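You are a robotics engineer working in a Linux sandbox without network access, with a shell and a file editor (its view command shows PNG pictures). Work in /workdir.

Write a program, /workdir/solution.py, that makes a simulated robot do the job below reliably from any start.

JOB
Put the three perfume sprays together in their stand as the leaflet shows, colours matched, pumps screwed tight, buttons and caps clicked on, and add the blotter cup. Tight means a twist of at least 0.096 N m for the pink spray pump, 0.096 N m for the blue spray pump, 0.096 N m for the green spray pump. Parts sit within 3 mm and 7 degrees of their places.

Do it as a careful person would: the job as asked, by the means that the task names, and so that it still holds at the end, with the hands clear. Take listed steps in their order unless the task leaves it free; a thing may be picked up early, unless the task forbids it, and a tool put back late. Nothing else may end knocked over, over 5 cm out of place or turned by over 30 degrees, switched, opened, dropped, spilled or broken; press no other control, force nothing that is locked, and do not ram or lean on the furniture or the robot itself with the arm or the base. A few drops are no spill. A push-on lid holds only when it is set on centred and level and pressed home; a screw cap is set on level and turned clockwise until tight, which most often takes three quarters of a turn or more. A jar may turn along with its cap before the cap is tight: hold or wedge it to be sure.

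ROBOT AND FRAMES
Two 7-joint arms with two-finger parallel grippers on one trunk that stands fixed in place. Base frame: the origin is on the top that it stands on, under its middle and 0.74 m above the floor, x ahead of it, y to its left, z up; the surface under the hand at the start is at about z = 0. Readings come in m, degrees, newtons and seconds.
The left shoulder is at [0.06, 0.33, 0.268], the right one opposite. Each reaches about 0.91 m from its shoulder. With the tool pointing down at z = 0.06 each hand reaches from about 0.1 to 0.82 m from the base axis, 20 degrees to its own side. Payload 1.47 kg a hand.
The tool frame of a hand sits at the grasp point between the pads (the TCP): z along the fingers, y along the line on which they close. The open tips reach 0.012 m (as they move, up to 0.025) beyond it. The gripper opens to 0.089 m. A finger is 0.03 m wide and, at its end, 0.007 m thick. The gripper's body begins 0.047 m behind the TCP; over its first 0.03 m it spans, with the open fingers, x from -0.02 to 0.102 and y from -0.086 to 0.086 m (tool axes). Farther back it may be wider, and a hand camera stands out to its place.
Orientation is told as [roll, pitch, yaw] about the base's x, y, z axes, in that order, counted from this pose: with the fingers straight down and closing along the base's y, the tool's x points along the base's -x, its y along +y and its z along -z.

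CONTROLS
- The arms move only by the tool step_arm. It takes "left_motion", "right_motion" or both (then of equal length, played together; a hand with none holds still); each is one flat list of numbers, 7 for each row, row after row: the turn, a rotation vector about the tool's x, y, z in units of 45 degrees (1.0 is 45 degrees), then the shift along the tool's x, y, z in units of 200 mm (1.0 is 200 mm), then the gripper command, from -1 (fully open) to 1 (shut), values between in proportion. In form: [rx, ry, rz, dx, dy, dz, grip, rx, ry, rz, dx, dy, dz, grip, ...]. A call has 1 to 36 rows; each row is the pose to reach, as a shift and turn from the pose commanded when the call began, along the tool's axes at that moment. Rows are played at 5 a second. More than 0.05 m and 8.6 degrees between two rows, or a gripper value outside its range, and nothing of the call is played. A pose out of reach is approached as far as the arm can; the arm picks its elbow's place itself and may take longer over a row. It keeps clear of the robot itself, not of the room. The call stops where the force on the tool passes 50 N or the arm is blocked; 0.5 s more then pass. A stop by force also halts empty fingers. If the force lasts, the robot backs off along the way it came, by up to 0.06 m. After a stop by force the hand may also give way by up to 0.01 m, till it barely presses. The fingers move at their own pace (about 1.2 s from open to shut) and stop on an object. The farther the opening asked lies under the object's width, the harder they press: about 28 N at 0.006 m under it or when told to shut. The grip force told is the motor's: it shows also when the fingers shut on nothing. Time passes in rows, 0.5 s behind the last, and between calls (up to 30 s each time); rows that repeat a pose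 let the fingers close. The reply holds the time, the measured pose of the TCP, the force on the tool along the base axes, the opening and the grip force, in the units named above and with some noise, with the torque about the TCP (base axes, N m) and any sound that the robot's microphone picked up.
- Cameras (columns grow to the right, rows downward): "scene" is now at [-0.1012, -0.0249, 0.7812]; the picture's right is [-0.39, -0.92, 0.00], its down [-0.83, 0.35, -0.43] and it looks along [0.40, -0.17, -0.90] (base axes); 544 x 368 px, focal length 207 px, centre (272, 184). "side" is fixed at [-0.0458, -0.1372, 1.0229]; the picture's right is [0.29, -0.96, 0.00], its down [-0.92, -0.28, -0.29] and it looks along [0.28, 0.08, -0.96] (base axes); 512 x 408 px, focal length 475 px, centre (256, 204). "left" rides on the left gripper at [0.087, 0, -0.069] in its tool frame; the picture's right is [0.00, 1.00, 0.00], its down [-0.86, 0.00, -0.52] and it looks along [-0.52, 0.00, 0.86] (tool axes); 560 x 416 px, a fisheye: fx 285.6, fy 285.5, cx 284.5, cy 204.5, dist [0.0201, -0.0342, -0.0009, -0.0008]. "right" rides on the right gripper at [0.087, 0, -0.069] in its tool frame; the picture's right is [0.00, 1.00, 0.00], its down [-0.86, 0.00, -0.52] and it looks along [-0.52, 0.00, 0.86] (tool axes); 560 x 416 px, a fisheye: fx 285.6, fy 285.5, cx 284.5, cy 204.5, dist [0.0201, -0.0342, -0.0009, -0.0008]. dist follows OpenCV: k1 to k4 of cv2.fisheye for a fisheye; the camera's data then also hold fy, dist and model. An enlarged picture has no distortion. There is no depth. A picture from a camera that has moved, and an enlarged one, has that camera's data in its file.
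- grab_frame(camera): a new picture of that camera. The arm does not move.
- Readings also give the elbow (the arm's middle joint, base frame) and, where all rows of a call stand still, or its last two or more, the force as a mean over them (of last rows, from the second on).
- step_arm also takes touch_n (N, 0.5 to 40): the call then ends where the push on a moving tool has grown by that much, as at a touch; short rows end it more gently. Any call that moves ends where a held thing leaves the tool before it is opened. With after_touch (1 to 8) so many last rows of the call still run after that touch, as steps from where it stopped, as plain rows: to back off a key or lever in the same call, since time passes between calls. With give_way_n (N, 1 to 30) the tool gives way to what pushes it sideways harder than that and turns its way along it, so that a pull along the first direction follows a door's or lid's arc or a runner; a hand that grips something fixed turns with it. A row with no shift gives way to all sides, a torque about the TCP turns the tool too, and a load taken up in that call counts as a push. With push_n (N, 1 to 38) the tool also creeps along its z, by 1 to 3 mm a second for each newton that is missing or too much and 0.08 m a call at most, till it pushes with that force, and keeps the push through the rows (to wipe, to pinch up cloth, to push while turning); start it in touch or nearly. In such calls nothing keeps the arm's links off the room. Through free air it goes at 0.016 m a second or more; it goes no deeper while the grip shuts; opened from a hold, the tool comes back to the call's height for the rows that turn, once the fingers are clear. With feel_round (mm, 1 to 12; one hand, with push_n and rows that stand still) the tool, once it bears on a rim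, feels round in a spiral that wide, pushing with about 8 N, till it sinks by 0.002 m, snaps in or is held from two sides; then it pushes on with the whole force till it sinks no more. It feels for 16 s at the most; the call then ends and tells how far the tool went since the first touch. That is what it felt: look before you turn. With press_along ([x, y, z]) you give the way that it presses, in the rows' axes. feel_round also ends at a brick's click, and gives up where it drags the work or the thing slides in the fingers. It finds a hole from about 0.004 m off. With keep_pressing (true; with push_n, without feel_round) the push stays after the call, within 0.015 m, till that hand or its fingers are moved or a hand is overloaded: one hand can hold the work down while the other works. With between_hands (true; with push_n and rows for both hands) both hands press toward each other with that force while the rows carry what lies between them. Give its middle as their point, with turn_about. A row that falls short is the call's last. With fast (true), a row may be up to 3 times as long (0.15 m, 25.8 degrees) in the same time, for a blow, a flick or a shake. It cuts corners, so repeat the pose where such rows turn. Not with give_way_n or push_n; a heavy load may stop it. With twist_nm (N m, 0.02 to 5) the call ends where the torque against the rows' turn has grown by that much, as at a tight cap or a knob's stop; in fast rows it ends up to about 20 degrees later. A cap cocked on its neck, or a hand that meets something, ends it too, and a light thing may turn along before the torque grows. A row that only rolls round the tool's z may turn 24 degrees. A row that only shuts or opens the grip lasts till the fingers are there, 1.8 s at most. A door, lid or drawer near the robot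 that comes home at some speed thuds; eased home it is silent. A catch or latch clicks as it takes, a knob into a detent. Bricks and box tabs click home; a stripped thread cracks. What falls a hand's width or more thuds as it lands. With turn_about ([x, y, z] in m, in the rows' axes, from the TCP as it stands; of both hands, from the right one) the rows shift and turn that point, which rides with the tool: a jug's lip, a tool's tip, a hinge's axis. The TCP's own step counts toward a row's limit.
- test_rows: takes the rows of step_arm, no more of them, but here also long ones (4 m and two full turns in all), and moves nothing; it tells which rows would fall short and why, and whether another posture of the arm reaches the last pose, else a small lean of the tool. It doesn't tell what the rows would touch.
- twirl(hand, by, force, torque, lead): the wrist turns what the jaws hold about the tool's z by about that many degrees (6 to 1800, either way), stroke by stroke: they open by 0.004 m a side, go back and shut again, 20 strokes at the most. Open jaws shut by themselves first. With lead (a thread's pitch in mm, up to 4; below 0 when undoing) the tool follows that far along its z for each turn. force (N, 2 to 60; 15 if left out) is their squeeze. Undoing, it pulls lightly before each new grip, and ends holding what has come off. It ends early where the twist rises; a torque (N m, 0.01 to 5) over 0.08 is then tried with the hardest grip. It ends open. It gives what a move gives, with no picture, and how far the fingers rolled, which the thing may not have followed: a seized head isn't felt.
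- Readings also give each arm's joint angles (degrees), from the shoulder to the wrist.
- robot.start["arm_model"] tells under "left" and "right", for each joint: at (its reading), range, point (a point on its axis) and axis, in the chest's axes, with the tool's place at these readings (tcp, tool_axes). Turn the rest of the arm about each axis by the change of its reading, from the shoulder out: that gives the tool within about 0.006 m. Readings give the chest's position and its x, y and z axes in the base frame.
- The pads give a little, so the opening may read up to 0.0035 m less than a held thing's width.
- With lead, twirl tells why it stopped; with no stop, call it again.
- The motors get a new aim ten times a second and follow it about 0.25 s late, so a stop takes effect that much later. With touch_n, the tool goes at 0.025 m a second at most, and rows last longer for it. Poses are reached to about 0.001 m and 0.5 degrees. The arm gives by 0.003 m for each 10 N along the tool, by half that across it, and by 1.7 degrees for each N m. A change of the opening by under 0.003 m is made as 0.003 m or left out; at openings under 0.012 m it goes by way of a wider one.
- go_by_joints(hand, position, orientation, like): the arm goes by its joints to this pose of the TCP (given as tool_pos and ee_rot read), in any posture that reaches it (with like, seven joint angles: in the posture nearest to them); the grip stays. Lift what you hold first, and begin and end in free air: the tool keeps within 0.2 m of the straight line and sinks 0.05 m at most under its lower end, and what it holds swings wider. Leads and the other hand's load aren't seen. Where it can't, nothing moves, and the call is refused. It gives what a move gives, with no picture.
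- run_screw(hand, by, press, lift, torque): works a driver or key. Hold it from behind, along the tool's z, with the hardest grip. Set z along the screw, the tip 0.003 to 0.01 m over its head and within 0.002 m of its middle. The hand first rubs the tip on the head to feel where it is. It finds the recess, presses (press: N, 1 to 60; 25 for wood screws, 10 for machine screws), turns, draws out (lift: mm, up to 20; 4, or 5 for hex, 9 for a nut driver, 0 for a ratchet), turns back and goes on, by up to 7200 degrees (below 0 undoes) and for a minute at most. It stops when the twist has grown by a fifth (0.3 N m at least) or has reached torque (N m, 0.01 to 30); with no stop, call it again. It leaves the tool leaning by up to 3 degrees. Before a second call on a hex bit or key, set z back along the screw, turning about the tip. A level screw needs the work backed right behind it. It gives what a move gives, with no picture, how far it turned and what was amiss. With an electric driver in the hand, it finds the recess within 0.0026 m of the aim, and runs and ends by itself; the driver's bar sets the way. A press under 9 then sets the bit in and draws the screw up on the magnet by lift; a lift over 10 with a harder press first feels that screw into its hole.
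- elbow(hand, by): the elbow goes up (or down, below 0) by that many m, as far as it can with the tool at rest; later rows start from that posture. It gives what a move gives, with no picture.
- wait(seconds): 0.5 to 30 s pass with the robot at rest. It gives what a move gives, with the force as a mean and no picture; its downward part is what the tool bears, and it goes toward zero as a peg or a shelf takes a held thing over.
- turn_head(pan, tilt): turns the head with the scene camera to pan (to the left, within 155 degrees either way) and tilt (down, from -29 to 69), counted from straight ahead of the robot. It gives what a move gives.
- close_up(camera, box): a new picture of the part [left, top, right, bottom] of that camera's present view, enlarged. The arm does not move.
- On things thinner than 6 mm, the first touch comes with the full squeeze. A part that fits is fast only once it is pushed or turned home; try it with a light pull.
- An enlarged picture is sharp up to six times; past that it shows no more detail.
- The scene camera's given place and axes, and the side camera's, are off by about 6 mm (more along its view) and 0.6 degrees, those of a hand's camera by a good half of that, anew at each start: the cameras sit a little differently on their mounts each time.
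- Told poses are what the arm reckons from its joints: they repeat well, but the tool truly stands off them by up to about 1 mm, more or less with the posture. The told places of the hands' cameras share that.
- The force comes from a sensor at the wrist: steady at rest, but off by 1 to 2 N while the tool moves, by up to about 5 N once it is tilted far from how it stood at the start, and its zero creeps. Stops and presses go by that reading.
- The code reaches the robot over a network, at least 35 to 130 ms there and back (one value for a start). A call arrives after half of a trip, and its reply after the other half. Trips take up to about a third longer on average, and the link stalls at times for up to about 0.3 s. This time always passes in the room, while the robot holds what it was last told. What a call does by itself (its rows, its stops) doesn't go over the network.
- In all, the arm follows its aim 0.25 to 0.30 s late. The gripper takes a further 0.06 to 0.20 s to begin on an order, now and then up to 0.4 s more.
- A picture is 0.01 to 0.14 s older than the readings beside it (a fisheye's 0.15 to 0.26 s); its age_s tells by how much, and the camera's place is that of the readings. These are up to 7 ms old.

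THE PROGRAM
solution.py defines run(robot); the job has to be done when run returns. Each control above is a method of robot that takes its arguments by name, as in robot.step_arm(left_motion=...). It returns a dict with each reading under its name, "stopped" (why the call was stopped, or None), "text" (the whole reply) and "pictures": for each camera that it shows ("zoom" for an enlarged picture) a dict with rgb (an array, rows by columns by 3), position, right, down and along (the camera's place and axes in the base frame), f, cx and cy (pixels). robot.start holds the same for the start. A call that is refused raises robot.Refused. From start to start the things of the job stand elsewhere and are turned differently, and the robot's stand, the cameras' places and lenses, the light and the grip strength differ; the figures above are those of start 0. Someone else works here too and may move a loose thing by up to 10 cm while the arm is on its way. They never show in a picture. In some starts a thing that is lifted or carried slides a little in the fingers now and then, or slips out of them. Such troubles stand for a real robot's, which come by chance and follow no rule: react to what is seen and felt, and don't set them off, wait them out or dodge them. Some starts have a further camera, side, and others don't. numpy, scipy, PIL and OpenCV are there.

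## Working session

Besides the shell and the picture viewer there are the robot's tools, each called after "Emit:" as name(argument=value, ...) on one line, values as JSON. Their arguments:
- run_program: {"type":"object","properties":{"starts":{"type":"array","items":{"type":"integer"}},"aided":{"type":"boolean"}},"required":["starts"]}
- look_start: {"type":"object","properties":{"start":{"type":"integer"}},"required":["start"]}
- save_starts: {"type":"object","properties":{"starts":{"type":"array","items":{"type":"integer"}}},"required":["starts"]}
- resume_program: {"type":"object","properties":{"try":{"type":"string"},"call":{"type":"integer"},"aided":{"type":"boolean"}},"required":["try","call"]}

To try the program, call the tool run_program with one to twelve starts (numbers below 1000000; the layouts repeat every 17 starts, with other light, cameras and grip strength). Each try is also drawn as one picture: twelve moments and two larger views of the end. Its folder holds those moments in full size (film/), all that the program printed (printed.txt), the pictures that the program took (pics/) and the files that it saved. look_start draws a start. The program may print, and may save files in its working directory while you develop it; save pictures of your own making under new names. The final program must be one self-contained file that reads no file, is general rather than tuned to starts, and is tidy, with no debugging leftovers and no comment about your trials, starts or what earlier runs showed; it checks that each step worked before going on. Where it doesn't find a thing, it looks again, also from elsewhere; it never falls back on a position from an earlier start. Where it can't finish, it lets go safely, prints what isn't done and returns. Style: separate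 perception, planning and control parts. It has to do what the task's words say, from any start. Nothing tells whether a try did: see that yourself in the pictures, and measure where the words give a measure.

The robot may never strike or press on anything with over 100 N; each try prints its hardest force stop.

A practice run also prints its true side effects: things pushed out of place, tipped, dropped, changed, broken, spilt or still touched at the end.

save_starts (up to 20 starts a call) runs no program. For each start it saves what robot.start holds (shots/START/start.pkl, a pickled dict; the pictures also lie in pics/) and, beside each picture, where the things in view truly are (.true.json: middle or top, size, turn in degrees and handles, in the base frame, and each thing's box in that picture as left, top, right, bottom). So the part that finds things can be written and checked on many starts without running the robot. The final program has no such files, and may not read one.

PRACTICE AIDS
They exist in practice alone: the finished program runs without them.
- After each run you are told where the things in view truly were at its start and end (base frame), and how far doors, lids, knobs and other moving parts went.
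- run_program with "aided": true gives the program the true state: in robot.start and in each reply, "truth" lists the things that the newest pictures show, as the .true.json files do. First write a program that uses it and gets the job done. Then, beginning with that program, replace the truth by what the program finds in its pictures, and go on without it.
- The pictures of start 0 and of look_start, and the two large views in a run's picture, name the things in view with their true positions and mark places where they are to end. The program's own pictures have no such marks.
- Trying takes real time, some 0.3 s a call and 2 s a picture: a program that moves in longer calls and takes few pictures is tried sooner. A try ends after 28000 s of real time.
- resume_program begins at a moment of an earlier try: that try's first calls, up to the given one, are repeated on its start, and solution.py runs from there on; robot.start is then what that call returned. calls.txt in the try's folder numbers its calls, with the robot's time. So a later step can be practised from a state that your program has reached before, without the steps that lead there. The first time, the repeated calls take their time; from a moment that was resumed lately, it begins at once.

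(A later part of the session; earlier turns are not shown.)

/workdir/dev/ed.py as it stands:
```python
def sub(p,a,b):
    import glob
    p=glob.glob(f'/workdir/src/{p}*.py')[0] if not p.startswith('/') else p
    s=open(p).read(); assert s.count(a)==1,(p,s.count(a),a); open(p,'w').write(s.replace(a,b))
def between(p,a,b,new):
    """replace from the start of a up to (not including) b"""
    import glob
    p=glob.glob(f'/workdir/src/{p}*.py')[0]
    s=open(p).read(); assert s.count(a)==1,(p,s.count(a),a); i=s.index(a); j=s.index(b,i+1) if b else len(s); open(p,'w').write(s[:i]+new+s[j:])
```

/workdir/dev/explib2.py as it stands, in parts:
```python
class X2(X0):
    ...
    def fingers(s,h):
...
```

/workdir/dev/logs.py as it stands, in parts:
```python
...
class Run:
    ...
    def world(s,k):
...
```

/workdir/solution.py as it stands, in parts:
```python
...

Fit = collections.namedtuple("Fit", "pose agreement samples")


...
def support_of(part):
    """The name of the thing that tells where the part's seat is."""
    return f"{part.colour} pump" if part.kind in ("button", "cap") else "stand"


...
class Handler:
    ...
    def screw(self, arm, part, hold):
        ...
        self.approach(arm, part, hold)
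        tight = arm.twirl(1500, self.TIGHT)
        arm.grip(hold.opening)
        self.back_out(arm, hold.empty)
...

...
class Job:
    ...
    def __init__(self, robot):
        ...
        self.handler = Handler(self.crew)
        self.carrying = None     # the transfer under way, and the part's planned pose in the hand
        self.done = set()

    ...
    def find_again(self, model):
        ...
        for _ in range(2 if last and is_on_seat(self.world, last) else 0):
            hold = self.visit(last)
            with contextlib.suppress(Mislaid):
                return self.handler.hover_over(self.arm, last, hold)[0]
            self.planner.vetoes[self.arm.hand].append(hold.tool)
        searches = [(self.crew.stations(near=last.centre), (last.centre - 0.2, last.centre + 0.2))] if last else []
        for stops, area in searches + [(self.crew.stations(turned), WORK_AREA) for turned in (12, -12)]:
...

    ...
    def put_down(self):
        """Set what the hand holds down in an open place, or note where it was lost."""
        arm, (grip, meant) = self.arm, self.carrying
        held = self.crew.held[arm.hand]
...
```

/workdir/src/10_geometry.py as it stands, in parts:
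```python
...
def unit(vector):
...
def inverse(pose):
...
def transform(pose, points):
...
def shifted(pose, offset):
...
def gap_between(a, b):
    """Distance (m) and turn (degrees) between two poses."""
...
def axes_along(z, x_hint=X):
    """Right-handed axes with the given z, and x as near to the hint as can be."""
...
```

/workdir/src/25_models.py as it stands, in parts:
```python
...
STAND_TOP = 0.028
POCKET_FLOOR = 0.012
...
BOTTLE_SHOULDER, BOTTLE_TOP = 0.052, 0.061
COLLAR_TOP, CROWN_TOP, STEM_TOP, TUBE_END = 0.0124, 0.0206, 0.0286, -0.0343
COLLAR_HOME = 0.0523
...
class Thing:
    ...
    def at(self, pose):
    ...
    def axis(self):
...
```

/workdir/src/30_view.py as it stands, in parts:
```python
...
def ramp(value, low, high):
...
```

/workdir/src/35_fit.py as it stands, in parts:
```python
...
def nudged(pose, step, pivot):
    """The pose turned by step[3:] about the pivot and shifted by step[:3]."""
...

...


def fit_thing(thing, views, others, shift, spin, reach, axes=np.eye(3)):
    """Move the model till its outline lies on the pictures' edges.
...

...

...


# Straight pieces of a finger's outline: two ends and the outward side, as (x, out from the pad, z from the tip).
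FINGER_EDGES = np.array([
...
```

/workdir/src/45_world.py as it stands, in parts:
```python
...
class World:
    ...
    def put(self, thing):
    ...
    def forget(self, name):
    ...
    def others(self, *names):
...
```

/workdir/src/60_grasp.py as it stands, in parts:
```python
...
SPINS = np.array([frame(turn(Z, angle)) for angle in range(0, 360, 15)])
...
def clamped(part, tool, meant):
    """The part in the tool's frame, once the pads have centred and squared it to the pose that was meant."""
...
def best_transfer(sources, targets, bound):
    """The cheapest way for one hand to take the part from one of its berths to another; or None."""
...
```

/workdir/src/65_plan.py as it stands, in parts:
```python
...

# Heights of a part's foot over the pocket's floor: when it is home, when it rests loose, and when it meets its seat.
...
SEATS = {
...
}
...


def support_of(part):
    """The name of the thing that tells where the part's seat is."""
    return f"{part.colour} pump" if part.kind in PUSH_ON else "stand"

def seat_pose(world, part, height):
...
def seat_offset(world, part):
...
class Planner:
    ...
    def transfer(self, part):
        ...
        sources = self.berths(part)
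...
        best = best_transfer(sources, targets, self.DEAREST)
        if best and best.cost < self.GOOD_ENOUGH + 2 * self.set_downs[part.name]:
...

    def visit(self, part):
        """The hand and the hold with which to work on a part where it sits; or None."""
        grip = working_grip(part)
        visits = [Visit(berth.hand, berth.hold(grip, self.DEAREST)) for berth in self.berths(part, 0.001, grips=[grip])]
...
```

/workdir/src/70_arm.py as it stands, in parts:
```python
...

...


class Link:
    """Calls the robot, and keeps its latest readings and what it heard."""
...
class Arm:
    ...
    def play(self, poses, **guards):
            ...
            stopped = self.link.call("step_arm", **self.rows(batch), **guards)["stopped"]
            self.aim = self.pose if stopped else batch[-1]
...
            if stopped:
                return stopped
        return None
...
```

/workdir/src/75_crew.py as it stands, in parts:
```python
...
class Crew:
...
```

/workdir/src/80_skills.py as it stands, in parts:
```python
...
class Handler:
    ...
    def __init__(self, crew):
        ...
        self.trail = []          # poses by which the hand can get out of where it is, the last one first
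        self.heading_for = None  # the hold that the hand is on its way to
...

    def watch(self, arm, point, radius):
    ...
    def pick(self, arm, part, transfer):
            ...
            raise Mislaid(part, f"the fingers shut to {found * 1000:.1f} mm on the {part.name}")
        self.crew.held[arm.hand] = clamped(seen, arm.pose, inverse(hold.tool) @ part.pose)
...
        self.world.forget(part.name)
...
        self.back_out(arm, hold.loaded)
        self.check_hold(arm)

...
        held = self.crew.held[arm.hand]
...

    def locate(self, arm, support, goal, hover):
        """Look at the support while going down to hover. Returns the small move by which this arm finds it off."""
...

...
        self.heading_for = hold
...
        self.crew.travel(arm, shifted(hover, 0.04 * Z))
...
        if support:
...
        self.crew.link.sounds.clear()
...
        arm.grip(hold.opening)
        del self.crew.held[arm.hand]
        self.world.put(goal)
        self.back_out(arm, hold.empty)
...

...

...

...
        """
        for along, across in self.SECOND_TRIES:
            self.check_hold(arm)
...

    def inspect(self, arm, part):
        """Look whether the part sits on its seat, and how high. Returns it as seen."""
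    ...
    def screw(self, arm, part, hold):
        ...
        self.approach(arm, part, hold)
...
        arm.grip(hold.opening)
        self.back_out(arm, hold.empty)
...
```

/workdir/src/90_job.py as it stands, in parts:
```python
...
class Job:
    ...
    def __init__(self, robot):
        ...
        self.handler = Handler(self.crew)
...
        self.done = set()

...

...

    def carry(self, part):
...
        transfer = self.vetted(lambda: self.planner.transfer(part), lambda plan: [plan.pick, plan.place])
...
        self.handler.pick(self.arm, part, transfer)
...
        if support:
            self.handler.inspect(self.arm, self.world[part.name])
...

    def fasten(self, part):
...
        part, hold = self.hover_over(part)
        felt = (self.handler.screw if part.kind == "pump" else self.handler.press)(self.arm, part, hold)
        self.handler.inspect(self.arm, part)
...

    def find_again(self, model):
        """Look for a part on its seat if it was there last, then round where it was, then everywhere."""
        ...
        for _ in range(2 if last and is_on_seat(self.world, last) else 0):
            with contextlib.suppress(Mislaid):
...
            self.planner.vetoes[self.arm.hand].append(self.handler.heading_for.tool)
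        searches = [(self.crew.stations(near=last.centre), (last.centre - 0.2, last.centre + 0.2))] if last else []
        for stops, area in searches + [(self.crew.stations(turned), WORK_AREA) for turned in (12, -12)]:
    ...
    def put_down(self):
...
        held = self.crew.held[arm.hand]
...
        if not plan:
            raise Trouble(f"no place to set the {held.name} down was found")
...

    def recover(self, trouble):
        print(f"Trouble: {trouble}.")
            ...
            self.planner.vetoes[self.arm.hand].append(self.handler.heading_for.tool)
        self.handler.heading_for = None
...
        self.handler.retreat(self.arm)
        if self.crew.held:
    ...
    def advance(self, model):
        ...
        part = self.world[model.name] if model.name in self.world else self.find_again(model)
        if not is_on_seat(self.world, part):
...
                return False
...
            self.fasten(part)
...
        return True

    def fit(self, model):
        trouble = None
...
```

```bash
cd /workdir
PYTHONPATH=dev python3 - <<'E'
from ed import *
sub('70','''class Link:''','''class Dropped(Trouble):
    """A part has left the fingers."""


class Link:''')
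sub('70','''            self.aim = self.pose if stopped else batch[-1]
            if stopped:
''','''            self.aim = self.pose if stopped else batch[-1]
            if stopped and "left the tool" in stopped:
                raise Dropped(f"the part slipped out of the {self.hand} hand")
            if stopped:
''')
sub('35','''# Straight pieces of a finger's outline''','''def fit_in_hand(part, view, others, way):
    """The held part's pose: as it was, or if the view shows it plainly, slid along the way, or turned as well."""
    def slide(pose, direction, reach):
        return fit_thing(part.at(pose), [view], others, (0, 0, reach), 0, reach, axes_along(direction))

    pads, pivot = view.tool[:3, :3], transform(part.pose, part.solids[0].centre)
    still = slide(part.pose, np.cross(pads[:, 1], pivot - view.eye), 0.002)
    if gap_between(still.pose, part.pose)[0] > 0.0009:
        still = fit_thing(part, [view], others, 0, 0, 0.001)
    if still.agreement > 0.85:
        return part.pose
    way = unit(way - pads[:, 1] * (way @ pads[:, 1]))
    slid = max((slide(shifted(part.pose, far * way), way, 0.003) for far in (0, 0.005, -0.005, 0.01)), key=Fit.support)
    turned = max((fit_thing(part.at(nudged(slid.pose, np.append(np.zeros(3), np.radians(angle) * pads[:, 1]), pivot)),
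                            [view], others, (0.003, 0, 0.003), (0, 8, 0), 0.005, pads) for angle in (0, 15, -15)), key=Fit.support)
    return max((still.support() + 0.15, 0, part.pose), (slid.support(), 1, slid.pose), (turned.support() - 0.25, 2, turned.pose))[2]


# Straight pieces of a finger's outline''')
sub('35','''Fit = collections.namedtuple("Fit", "pose agreement samples")
''','''class Fit(collections.namedtuple("Fit", "pose agreement samples")):
    def support(self):
        """The agreement, marked down where little of the outline is in view."""
        return self.agreement * ramp(self.samples, 0, 20)
''')
between('65','# Heights of a part','def support_of','''# Heights of a part's foot over the pocket's floor: when it is home, when it rests loose, and when it meets its seat.
# Up to leeway over loose, it can't be resting on a rim. drops: how far over its lowest place a hand may leave it.
Seat = collections.namedtuple("Seat", "home loose rim leeway drops")
SEATS = {
    "bottle": Seat(0.0, 0.0, STAND_TOP - POCKET_FLOOR, 0.007, (0,)),
    "pump": Seat(COLLAR_HOME, COLLAR_HOME + 0.006, BOTTLE_TOP - TUBE_END, 0.006, (0, 0.002, 0.004)),
    "button": Seat(COLLAR_HOME + CROWN_TOP, COLLAR_HOME + 0.0261, COLLAR_HOME + STEM_TOP, 0.001, (0, 0.003)),
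    "cap": Seat(COLLAR_HOME + COLLAR_TOP, COLLAR_HOME + 0.0145, COLLAR_HOME + CROWN_TOP + 0.013, 0.003, (0, 0.002)),
    "cup": Seat(0.0, 0.0, STAND_TOP - POCKET_FLOOR, 0.007, (0,)),
}
PUSH_ON = ("button", "cap")


''')
sub('65','if part.kind in ("button", "cap") else "stand"','if part.kind in PUSH_ON else "stand"')
between('65','''        targets = [berth for drop''','''        best = best_transfer(sources, targets, self.DEAREST)''','''        lowest = seat.home if part.kind in PUSH_ON else seat.loose
        targets = [berth for drop in seat.drops for berth in self.berths(
            part.at(seat_pose(self.world, part, lowest + drop)), seat.rim + 0.008 - lowest - drop, 400 * drop)]
''')
between('80','''        self.world.forget(part.name)
        self.check_hold(arm)''','''    def locate(''','''        self.world.forget(part.name)
        self.check_hold(arm, np.cross(arm.pose[:3, 1], Z))
        self.back_out(arm, hold.loaded)
        self.check_hold(arm)

    def check_hold(self, arm, way=-Z):
        """See that the part is still in the fingers, and how it lies there now. It is likeliest to slide that way."""
        held = self.crew.held[arm.hand]
        if arm.opening < self.grip_width - 0.005:
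            raise Dropped(f"the {held.name} is no longer between the fingers")
        view = arm.look(transform(arm.pose, held.centre), held.radius + 0.015)
        pose = fit_in_hand(held.at(view.tool @ held.pose), view, self.world.others(), way)
        self.crew.held[arm.hand] = held.at(inverse(view.tool) @ pose)

''')
sub('80','''        self.crew.held[arm.hand] = clamped(seen, arm.pose, inverse(hold.tool) @ part.pose)
''','''        self.crew.held[arm.hand] = clamped(seen, arm.pose, inverse(hold.tool) @ part.pose)
        self.grip_width = width
''')
sub('80','''        self.heading_for = None  # the hold that the hand is on its way to
''','''        self.heading_for = None  # the hold that the hand is on its way to
        self.grip_width = 0.0    # of the part that was picked last
''')
between('80','''    def place(self, arm, goal''','''    def inspect(''','''    def place(self, arm, goal, hold, support=None):
        """Take the held part down to the goal, which may be its seat on a support, and let go. Returns whether it clicked on."""
        self.heading_for = hold
        hover, lift = shifted(hold.tool, hold.loaded[-1]), hold.loaded[-1][2] - 0.005
        self.crew.travel(arm, shifted(hover, 0.04 * Z))
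        seat, pressed = SEATS[goal.kind], bool(support) and goal.kind in PUSH_ON
        stroke = seat.loose - seat_offset(self.world, goal)[2] if pressed else 0.0
        if support:
            goal = goal.at(self.locate(arm, support, goal, hover) @ goal.pose)
        self.crew.link.sounds.clear()
        tool = self.lower(arm, self.spun_to_suit(arm, goal, hold), lift, stroke, seat.leeway if support else 0.01)
        if pressed and not self.crew.link.clicked():
            arm.push(self.HARDEST_PRESS, tool[2, 3], self.crew.link.clicked)
        arm.grip(hold.opening)
        del self.crew.held[arm.hand]
        self.world.put(goal)
        self.back_out(arm, hold.empty)
        return pressed and self.crew.link.clicked()

    def spun_to_suit(self, arm, goal, hold):
        """The goal's pose, spun about its axis as the hold has it."""
        spins = SPINS[::12] if goal.kind == "bottle" and goal.axis[2] < 0.5 else SPINS
        return min(goal.pose @ spins, key=lambda pose: gap_between(pose, hold.tool @ self.crew.held[arm.hand].pose)[1])

    def lower(self, arm, target, lift, stroke, leeway):
        """Take the held part down from that high, trying close by where it meets a rim. Returns the tool's pose for the target.

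        The part is to bear on its seat at stroke over the target, and at most leeway higher.
        """
        for along, across in self.SECOND_TRIES:
            self.check_hold(arm)
            tool = target @ inverse(self.crew.held[arm.hand].pose)
            tool = shifted(tool, (along * unit(np.cross(tool[:3, 1], -Z)) + across * tool[:3, 1]) / 1000)
            self.trail, bearing = [shifted(tool, (lift + 0.02) * Z)], tool[2, 3] + stroke
            arm.settle(shifted(tool, lift * Z))
            arm.feel(shifted(tool, -0.001 * Z), 3.0, 0.003)
            met = arm.pose[2, 3]
            if met > bearing + min(leeway, 0.003):
                arm.push(10.0, bearing)
            yielded = met - arm.pose[2, 3] > 0.0008
            if arm.pose[2, 3] < bearing + leeway + 0.003 * yielded or self.crew.link.clicked():
                return tool
            arm.move(shifted(arm.aim, (tool[2, 3] + lift - arm.aim[2, 3]) * Z), stride=0.006)
        raise Blocked(f"the {self.crew.held[arm.hand].name} does not go down into its place")

''')
sub('80','''        tight = arm.twirl(1500, self.TIGHT)
''','''        tight = any(arm.twirl(1500, self.TIGHT) for _ in range(2))
''')
between('90','''    def carry(self, part):''','''    def find_again(''','''    def carry(self, part):
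        """Take the part to its seat, or nearer to that. Returns whether it clicked on."""
        transfer = self.vetted(lambda: self.planner.transfer(part), lambda plan: [plan.pick, plan.place])
        support = self.world[support_of(part)] if is_on_seat(self.world, transfer.goal) else None
        self.grip = transfer.grip
        self.planner.set_downs[part.name] += not support
        self.handler.pick(self.arm, part, transfer)
        clicked = self.handler.place(self.arm, transfer.goal, transfer.place, support)
        if support:
            self.handler.inspect(self.arm, self.world[part.name])
        return clicked

    def fasten(self, part):
        """Screw or press on a part that sits on its seat."""
        part, hold = self.handler.hover_over(self.arm, part, self.visit(part))
        felt = (self.handler.screw if part.kind == "pump" else self.handler.press)(self.arm, part, hold)
        self.handler.inspect(self.arm, part)
        if not felt:
            raise Trouble(f"the {part.name} was not felt to go home")

''')
sub('90','''self.handler.hover_over(self.arm, part, self.visit(part))''','''self.hover_over(part)''')
sub('90','''    def visit(self, part):
        return self.vetted(lambda: self.planner.visit(part), lambda visit: [visit.hold]).hold
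''','''    def hover_over(self, part):
        """Go to a part that should sit on its seat. Returns it as seen, and the hold for working on it."""
        hold = self.vetted(lambda: self.planner.visit(part), lambda visit: [visit.hold]).hold
        return self.handler.hover_over(self.arm, part, hold)
''')
sub('90','''            hold = self.visit(last)
            with contextlib.suppress(Mislaid):
                return self.handler.hover_over(self.arm, last, hold)[0]
            self.planner.vetoes[self.arm.hand].append(hold.tool)
''','''            with contextlib.suppress(Mislaid):
                return self.hover_over(last)[0]
            self.planner.vetoes[self.arm.hand].append(self.handler.heading_for.tool)
''')
sub('90','''        self.carrying = None     # the transfer under way, and the part's planned pose in the hand
''','''        self.grip = None         # on the part that was picked last
''')
between('90','''        arm, (grip, meant) = self.arm''','''    def recover(''','''        arm = self.arm
        held = self.crew.held[arm.hand]
        plan = self.planner.put_down(arm.hand, held.at(arm.pose @ held.pose), self.grip)
        if not plan:
            raise Trouble(f"no place to set the {held.name} down was found")
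        self.handler.place(arm, *plan)

''')
sub('90','''"""Set what the hand holds down in an open place, or note where it was lost."""''','''"""Set what the hand holds down in an open place."""''')
sub('90','''        self.handler.heading_for = None
''','''        self.handler.heading_for = None
        if isinstance(trouble, Dropped) and self.crew.held:
            lost = self.crew.held.pop(self.arm.hand)
            self.world.last_seen[lost.name] = lost.at(self.arm.pose @ lost.pose)
''')
between('90','''        if not is_on_seat(self.world, part):
            self.carry(part)''','''    def fit(self''','''        if not is_on_seat(self.world, part):
            if not self.carry(part):
                return False
        elif SEATS[part.kind].loose:
            self.fasten(part)
        if seat_offset(self.world, self.world[part.name])[2] > SEATS[part.kind].home + 0.0032:
            raise Trouble(f"the {part.name} is seen to stand too high")
        self.world.put(part.at(seat_pose(self.world, part, SEATS[part.kind].home)))
        return True

''')
E
grep -n "meant" src/*.py
```

```text
src/60_grasp.py:62:def clamped(part, tool, meant):
src/60_grasp.py:63:    """The part in the tool's frame, once the pads have centred and squared it to the pose that was meant."""
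src/60_grasp.py:65:    pivot, middle = (transform(pose, part.solids[0].centre) for pose in (meant, seen))
src/60_grasp.py:66:    pitch = Rotation.from_matrix(seen[:3, :3] @ meant[:3, :3].T).as_rotvec() * Y
src/60_grasp.py:67:    return part.at(nudged(meant, np.append((middle - pivot) * (1, 0, 1), pitch), pivot))
```

```bash
cd /workdir && wc -l src/*.py dev/*.py && cat src/00_head.py src/10_geometry.py src/20_solids.py src/25_models.py
```

```text
    14 src/00_head.py
    93 src/10_geometry.py
    55 src/20_solids.py
   126 src/25_models.py
   168 src/30_view.py
   213 src/35_fit.py
   180 src/40_find.py
    88 src/45_world.py
    75 src/50_kinematics.py
    74 src/55_route.py
   204 src/60_grasp.py
   123 src/65_plan.py
   194 src/70_arm.py
   137 src/75_crew.py
   195 src/80_skills.py
   167 src/90_job.py
     3 dev/_state.py
     5 dev/build.py
    12 dev/calls.py
    29 dev/comp.py
    29 dev/ctl0.py
    65 dev/data.py
    10 dev/e1.py
    24 dev/e10.py
    21 dev/e2.py
    52 dev/e3.py
    53 dev/e4.py
    44 dev/e5.py
    33 dev/e6.py
    11 dev/e7.py
    21 dev/e8.py
    24 dev/e9.py
     9 dev/ed.py
    51 dev/explib.py
    31 dev/explib2.py
    59 dev/hook.py
    33 dev/kin0.py
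    32 dev/logs.py
    61 dev/m1.py
    53 dev/m2.py
    31 dev/m3.py
    36 dev/meas.py
    14 dev/mont.py
     8 dev/pics.py
    32 dev/replay.py
     8 dev/resume.py
    20 dev/setup0.py
     7 dev/show.py
    57 dev/spy.py
    19 dev/stats.py
    24 dev/survey0.py
     8 dev/survey1.py
    11 dev/t1.py
    10 dev/t10.py
    13 dev/t11.py
     7 dev/t12.py
     7 dev/t2.py
    11 dev/t20.py
    16 dev/t3.py
    17 dev/t4.py
    15 dev/t5.py
    13 dev/t6.py
    23 dev/t7.py
    29 dev/t8.py
    16 dev/t9.py
    12 dev/truth.py
  3335 total
"""Assemble the perfume spray set with two arms and their hand cameras."""

import collections
import contextlib
import copy
import functools
import itertools

import cv2
import numpy as np
from scipy import ndimage
from scipy.spatial.transform import Rotation


# ----------------------------------------------------------------------------
# Geometry
# ----------------------------------------------------------------------------

X, Y, Z = np.eye(3)
FINGERS_DOWN = np.diag([-1.0, 1.0, -1.0])


def unit(vector):
    vector = np.asarray(vector, float)
    return vector / np.maximum(np.linalg.norm(vector, axis=-1, keepdims=True), 1e-12)


def turn(axis, degrees):
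    return Rotation.from_rotvec(unit(axis) * np.radians(degrees)).as_matrix()


def nearest_axes(matrix):
    return Rotation.from_matrix(matrix).as_matrix()


def frame(axes=None, origin=(0, 0, 0)):
    pose = np.eye(4)
    if axes is not None:
        pose[:3, :3] = axes
    pose[:3, 3] = origin
    return pose


def inverse(pose):
    return frame(pose[:3, :3].T, -pose[:3, :3].T @ pose[:3, 3])


def transform(pose, points):
    return np.asarray(points) @ pose[:3, :3].T + pose[:3, 3]


def shifted(pose, offset):
    return frame(pose[:3, :3], pose[:3, 3] + offset)


def heading(vector):
    return np.degrees(np.arctan2(vector[1], vector[0]))


def wrap(degrees):
    return (degrees + 180.0) % 360.0 - 180.0


def angle_between(a, b):
    return np.degrees(np.arccos(np.clip(unit(a) @ unit(b), -1, 1)))


def gap_between(a, b):
    """Distance (m) and turn (degrees) between two poses."""
    return (np.linalg.norm(a[:3, 3] - b[:3, 3]),
            np.degrees(Rotation.from_matrix(a[:3, :3].T @ b[:3, :3]).magnitude()))


def axes_along(z, x_hint=X):
    """Right-handed axes with the given z, and x as near to the hint as can be."""
    z = unit(z)
    y = np.cross(z, x_hint)
    y = unit(y if np.linalg.norm(y) > 1e-6 else np.cross(z, Y))
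    return np.column_stack([np.cross(y, z), y, z])


def tool_axes(yaw, lean=0.0):
    """Fingers down, turned by yaw; a positive lean lifts the camera's side."""
    return turn(Z, yaw) @ turn(Y, lean) @ FINGERS_DOWN


def lattice(reach, step, dimensions=2):
    """Shifts spread evenly over a disc in the level plane, or over a ball."""
    line = np.arange(-round(reach / step), round(reach / step) + 1) * step
    shifts = np.stack(np.meshgrid(line, line, line if dimensions == 3 else 0), -1).reshape(-1, 3)
    return shifts[np.linalg.norm(shifts, axis=1) <= reach + 1e-9]


def blend(a, b, share):
    spin = Rotation.from_matrix(a[:3, :3].T @ b[:3, :3]).as_rotvec()
    return frame(a[:3, :3] @ Rotation.from_rotvec(spin * share).as_matrix(),
                 a[:3, 3] + share * (b[:3, 3] - a[:3, 3]))


def subdivide(poses, length, degrees):
    """The poses after the first, with more in between so that no step is too long."""
    steps = []
    for a, b in zip(poses, poses[1:]):
        distance, angle = gap_between(a, b)
        count = max(1, int(np.ceil(max(distance / length, angle / degrees))))
        steps += [blend(a, b, k / count) for k in range(1, count + 1)]
    return steps


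# ----------------------------------------------------------------------------
# Solids: the convex pieces that every model is made of
# ----------------------------------------------------------------------------

class Box:
    def __init__(self, x, y, z, paint=None, rounding=0.0):
        low, high = np.array([x, y, z], float).T
        self.centre, self.half = (low + high) / 2, (high - low) / 2
        self.paint, self.rounding = paint, rounding
        self.radius = np.linalg.norm(self.half)
        signs = np.array(list(itertools.product((-1, 1), repeat=3)))
        bulges = unit([b for b in itertools.product((0, 1), repeat=3) if any(b)])
        corners = self.half - rounding + rounding * bulges[:7 if rounding else 1]
        self.vertices = self.centre + (signs[:, None] * corners).reshape(-1, 3)

    def distance(self, points):
        over = np.abs(points - self.centre) - self.half + self.rounding
        return (np.linalg.norm(np.maximum(over, 0), axis=-1)
                + np.minimum(over.max(axis=-1), 0) - self.rounding)

    def skin(self, spacing):
        """Points spread over the surface."""
        lines = [np.linspace(-h, h, int(np.ceil(2 * h / spacing)) + 1) for h in self.half]
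        grid = np.stack(np.meshgrid(*lines), -1).reshape(-1, 3)
        return self.centre + grid[np.isclose(np.abs(grid), self.half).any(axis=1)]


class Cylinder:
    """Round about the z axis."""

    def __init__(self, r, z, paint=None, rounding=0.0):
        self.r, self.z, self.paint = r, z, paint
        self.centre, self.half = Z * np.mean(z), (z[1] - z[0]) / 2
        self.radius = np.hypot(r, self.half)
        inset = 0.3 * rounding
        profile = {(r - rounding, 0), (r - inset, inset), (r, rounding)}
        self.vertices = np.vstack([self.ring(radius, end, 48) for radius, rise in sorted(profile)
                                   for end in (z[0] + rise, z[1] - rise)])

    @staticmethod
    def ring(r, z, count):
        angles = np.arange(count) * 2 * np.pi / count
        return np.column_stack([r * np.cos(angles), r * np.sin(angles), np.full(count, z)])

    def distance(self, points):
        side = np.hypot(points[..., 0], points[..., 1]) - self.r
        end = np.abs(points[..., 2] - self.centre[2]) - self.half
        return np.hypot(np.maximum(side, 0), np.maximum(end, 0)) + np.minimum(np.maximum(side, end), 0)

    def skin(self, spacing):
        count = 4 * int(np.ceil(np.pi * self.r / 2 / spacing))
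        levels = np.linspace(*self.z, int(np.ceil(2 * self.half / spacing)) + 1)
        return np.vstack([self.ring(self.r, z, count) for z in levels] + [np.outer(self.z, Z)])


# ----------------------------------------------------------------------------
# Models of the kit and of the robot (metres)
# ----------------------------------------------------------------------------

COLOURS = ("pink", "blue", "green")
HANDS = ("left", "right")

WORK_AREA = ((-0.08, -0.75), (0.72, 0.85))
TALLEST = 0.29

STAND_TOP = 0.028
POCKET_FLOOR = 0.012
POCKETS = (-0.093, -0.031, 0.031)
CUP_POCKET = 0.093
BOTTLE_SHOULDER, BOTTLE_TOP = 0.052, 0.061
COLLAR_TOP, CROWN_TOP, STEM_TOP, TUBE_END = 0.0124, 0.0206, 0.0286, -0.0343
COLLAR_HOME = 0.0523
THREAD_PITCH = 0.002
FULL_OPENING = 0.089


def both_ways(half):
    return -half, half


def solids_of(kind, colour=None, sunk=0.0):
    """A thing's solids, its main one first, less what is sunk in a pocket. Its z runs up as it is assembled."""
    if kind == "bottle":
        return [Box(both_ways(0.0179), both_ways(0.0119), (sunk, BOTTLE_SHOULDER), colour, 0.0015),
                Cylinder(0.0069, (BOTTLE_SHOULDER, BOTTLE_TOP), colour, 0.0005)]
    if kind == "pump":
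        return [Cylinder(0.0121, (0, COLLAR_TOP), colour, 0.0006),
                Cylinder(0.0084, (COLLAR_TOP, CROWN_TOP), "gold", 0.0012),
                Cylinder(0.0019, (CROWN_TOP, STEM_TOP), "white", 0.0008),
                Cylinder(0.0015, (TUBE_END, 0.002), "white", 0.0007)]
    if kind == "button":
        return [Cylinder(0.0065, (0, 0.013), colour, 0.0007)]
    if kind == "cap":
        return [Cylinder(0.012, (0, 0.027), colour, 0.0007)]
    if kind == "cup":
        return [Cylinder(0.0168, (sunk, 0.052), "gold", 0.0005), Cylinder(0.0135, (0.052, 0.083))]
    if kind == "stand":
        x, y = both_ways(0.125), both_ways(0.036)
        return [Box(x, y, (STAND_TOP - 1e-5, STAND_TOP), "white"), Box(x, y, (0, STAND_TOP - 0.002))]
    x, top = both_ways(0.085), both_ways(0.022)
    return [Box(x, top, (0.042, 0.05), "walnut"), Box(x, both_ways(0.03), (0, 0.008), "walnut"),
            Box((0.075, 0.085), top, (0.008, 0.042), "walnut"),
            Box((-0.085, -0.075), top, (0.008, 0.042), "walnut")]


class Thing:
    def __init__(self, kind, colour=None, pose=None, solids=None):
        self.kind, self.colour = kind, colour
        self.name = f"{colour} {kind}" if colour else kind
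        self.solids = solids or solids_of(kind, colour)
        self.pose = pose
        self.vertices = np.vstack([solid.vertices for solid in self.solids])
        self.middle = (self.vertices.min(axis=0) + self.vertices.max(axis=0)) / 2
        self.radius = np.linalg.norm(self.vertices - self.middle, axis=1).max()

    def at(self, pose):
        twin = copy.copy(self)
        twin.pose = pose
        return twin

    @property
    def centre(self):
        return transform(self.pose, self.middle)

    @property
    def axis(self):
        return self.pose[:3, 2]

    @property
    def bottom(self):
        return transform(self.pose, self.vertices)[:, 2].min()

    def distance(self, points):
        local = transform(inverse(self.pose), points)
        return np.min([solid.distance(local) for solid in self.solids], axis=0)


def kit_parts():
    """The loose parts, in the leaflet's order."""
    return [Thing(kind, colour) for kind in ("bottle", "pump", "button", "cap") for colour in COLOURS] + [Thing("cup")]


def fingertip(opening):
    """How far the fingers reach past the TCP: they ride on a swinging link."""
    return np.sqrt(0.055 ** 2 - (opening / 2 - 0.009) ** 2) - 0.03004


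def finger_solids(opening):
    """Per side: plate with pad, rib, and the links behind them, in the tool frame."""
    face, tip = opening / 2, fingertip(opening)
    pieces = [(0.0155, 0.0, 0.007, 0.040, 0.0005), (0.008, 0.007, 0.014, 0.040, 0.0115),
              (0.016, 0.002, 0.020, 0.060, 0.038), (0.010, 0.015, 0.034, 0.075, 0.047),
              (0.010, 0.015, 0.044, 0.105, 0.062)]
    return [Box(both_ways(x), sorted((side * (face + inner), side * (face + outer))), (tip - back, tip - front))
            for x, inner, outer, back, front in pieces for side in (-1, 1)]


GRIPPER_BODY = [
    Box(both_ways(0.024), both_ways(0.053), (-0.085, -0.047)),
    Box(both_ways(0.033), both_ways(0.052), (-0.120, -0.085)),
    Box(both_ways(0.038), both_ways(0.047), (-0.155, -0.120)),
    Box(both_ways(0.038), (-0.055, 0.038), (-0.190, -0.155)),
    Box((-0.057, -0.030), both_ways(0.019), (-0.127, -0.080)),
    Box((0.073, 0.111), both_ways(0.016), (-0.104, -0.064)),
    Box((0.035, 0.085), both_ways(0.008), (-0.130, -0.088)),
]


def robot_fixtures(shoulders):
    """The camera mast and the arms' bases."""
    mast = [Cylinder(0.05, (0, 0.045)), Box((-0.09, 0.066), both_ways(0.028), (0.045, 0.093)),
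            Box((-0.09, 0.025), both_ways(0.028), (0.093, 0.5))]
    base = [Cylinder(0.066, (0, 0.16)), Cylinder(0.085, (0.16, 0.33))]
    return [Thing("mast", pose=frame(), solids=mast)] + [
        Thing("base", pose=frame(origin=shoulder * (1, 1, 0)), solids=base) for shoulder in shoulders]


def gripper_at(tool, opening):
    return Thing("gripper", pose=tool, solids=finger_solids(opening) + GRIPPER_BODY)
```

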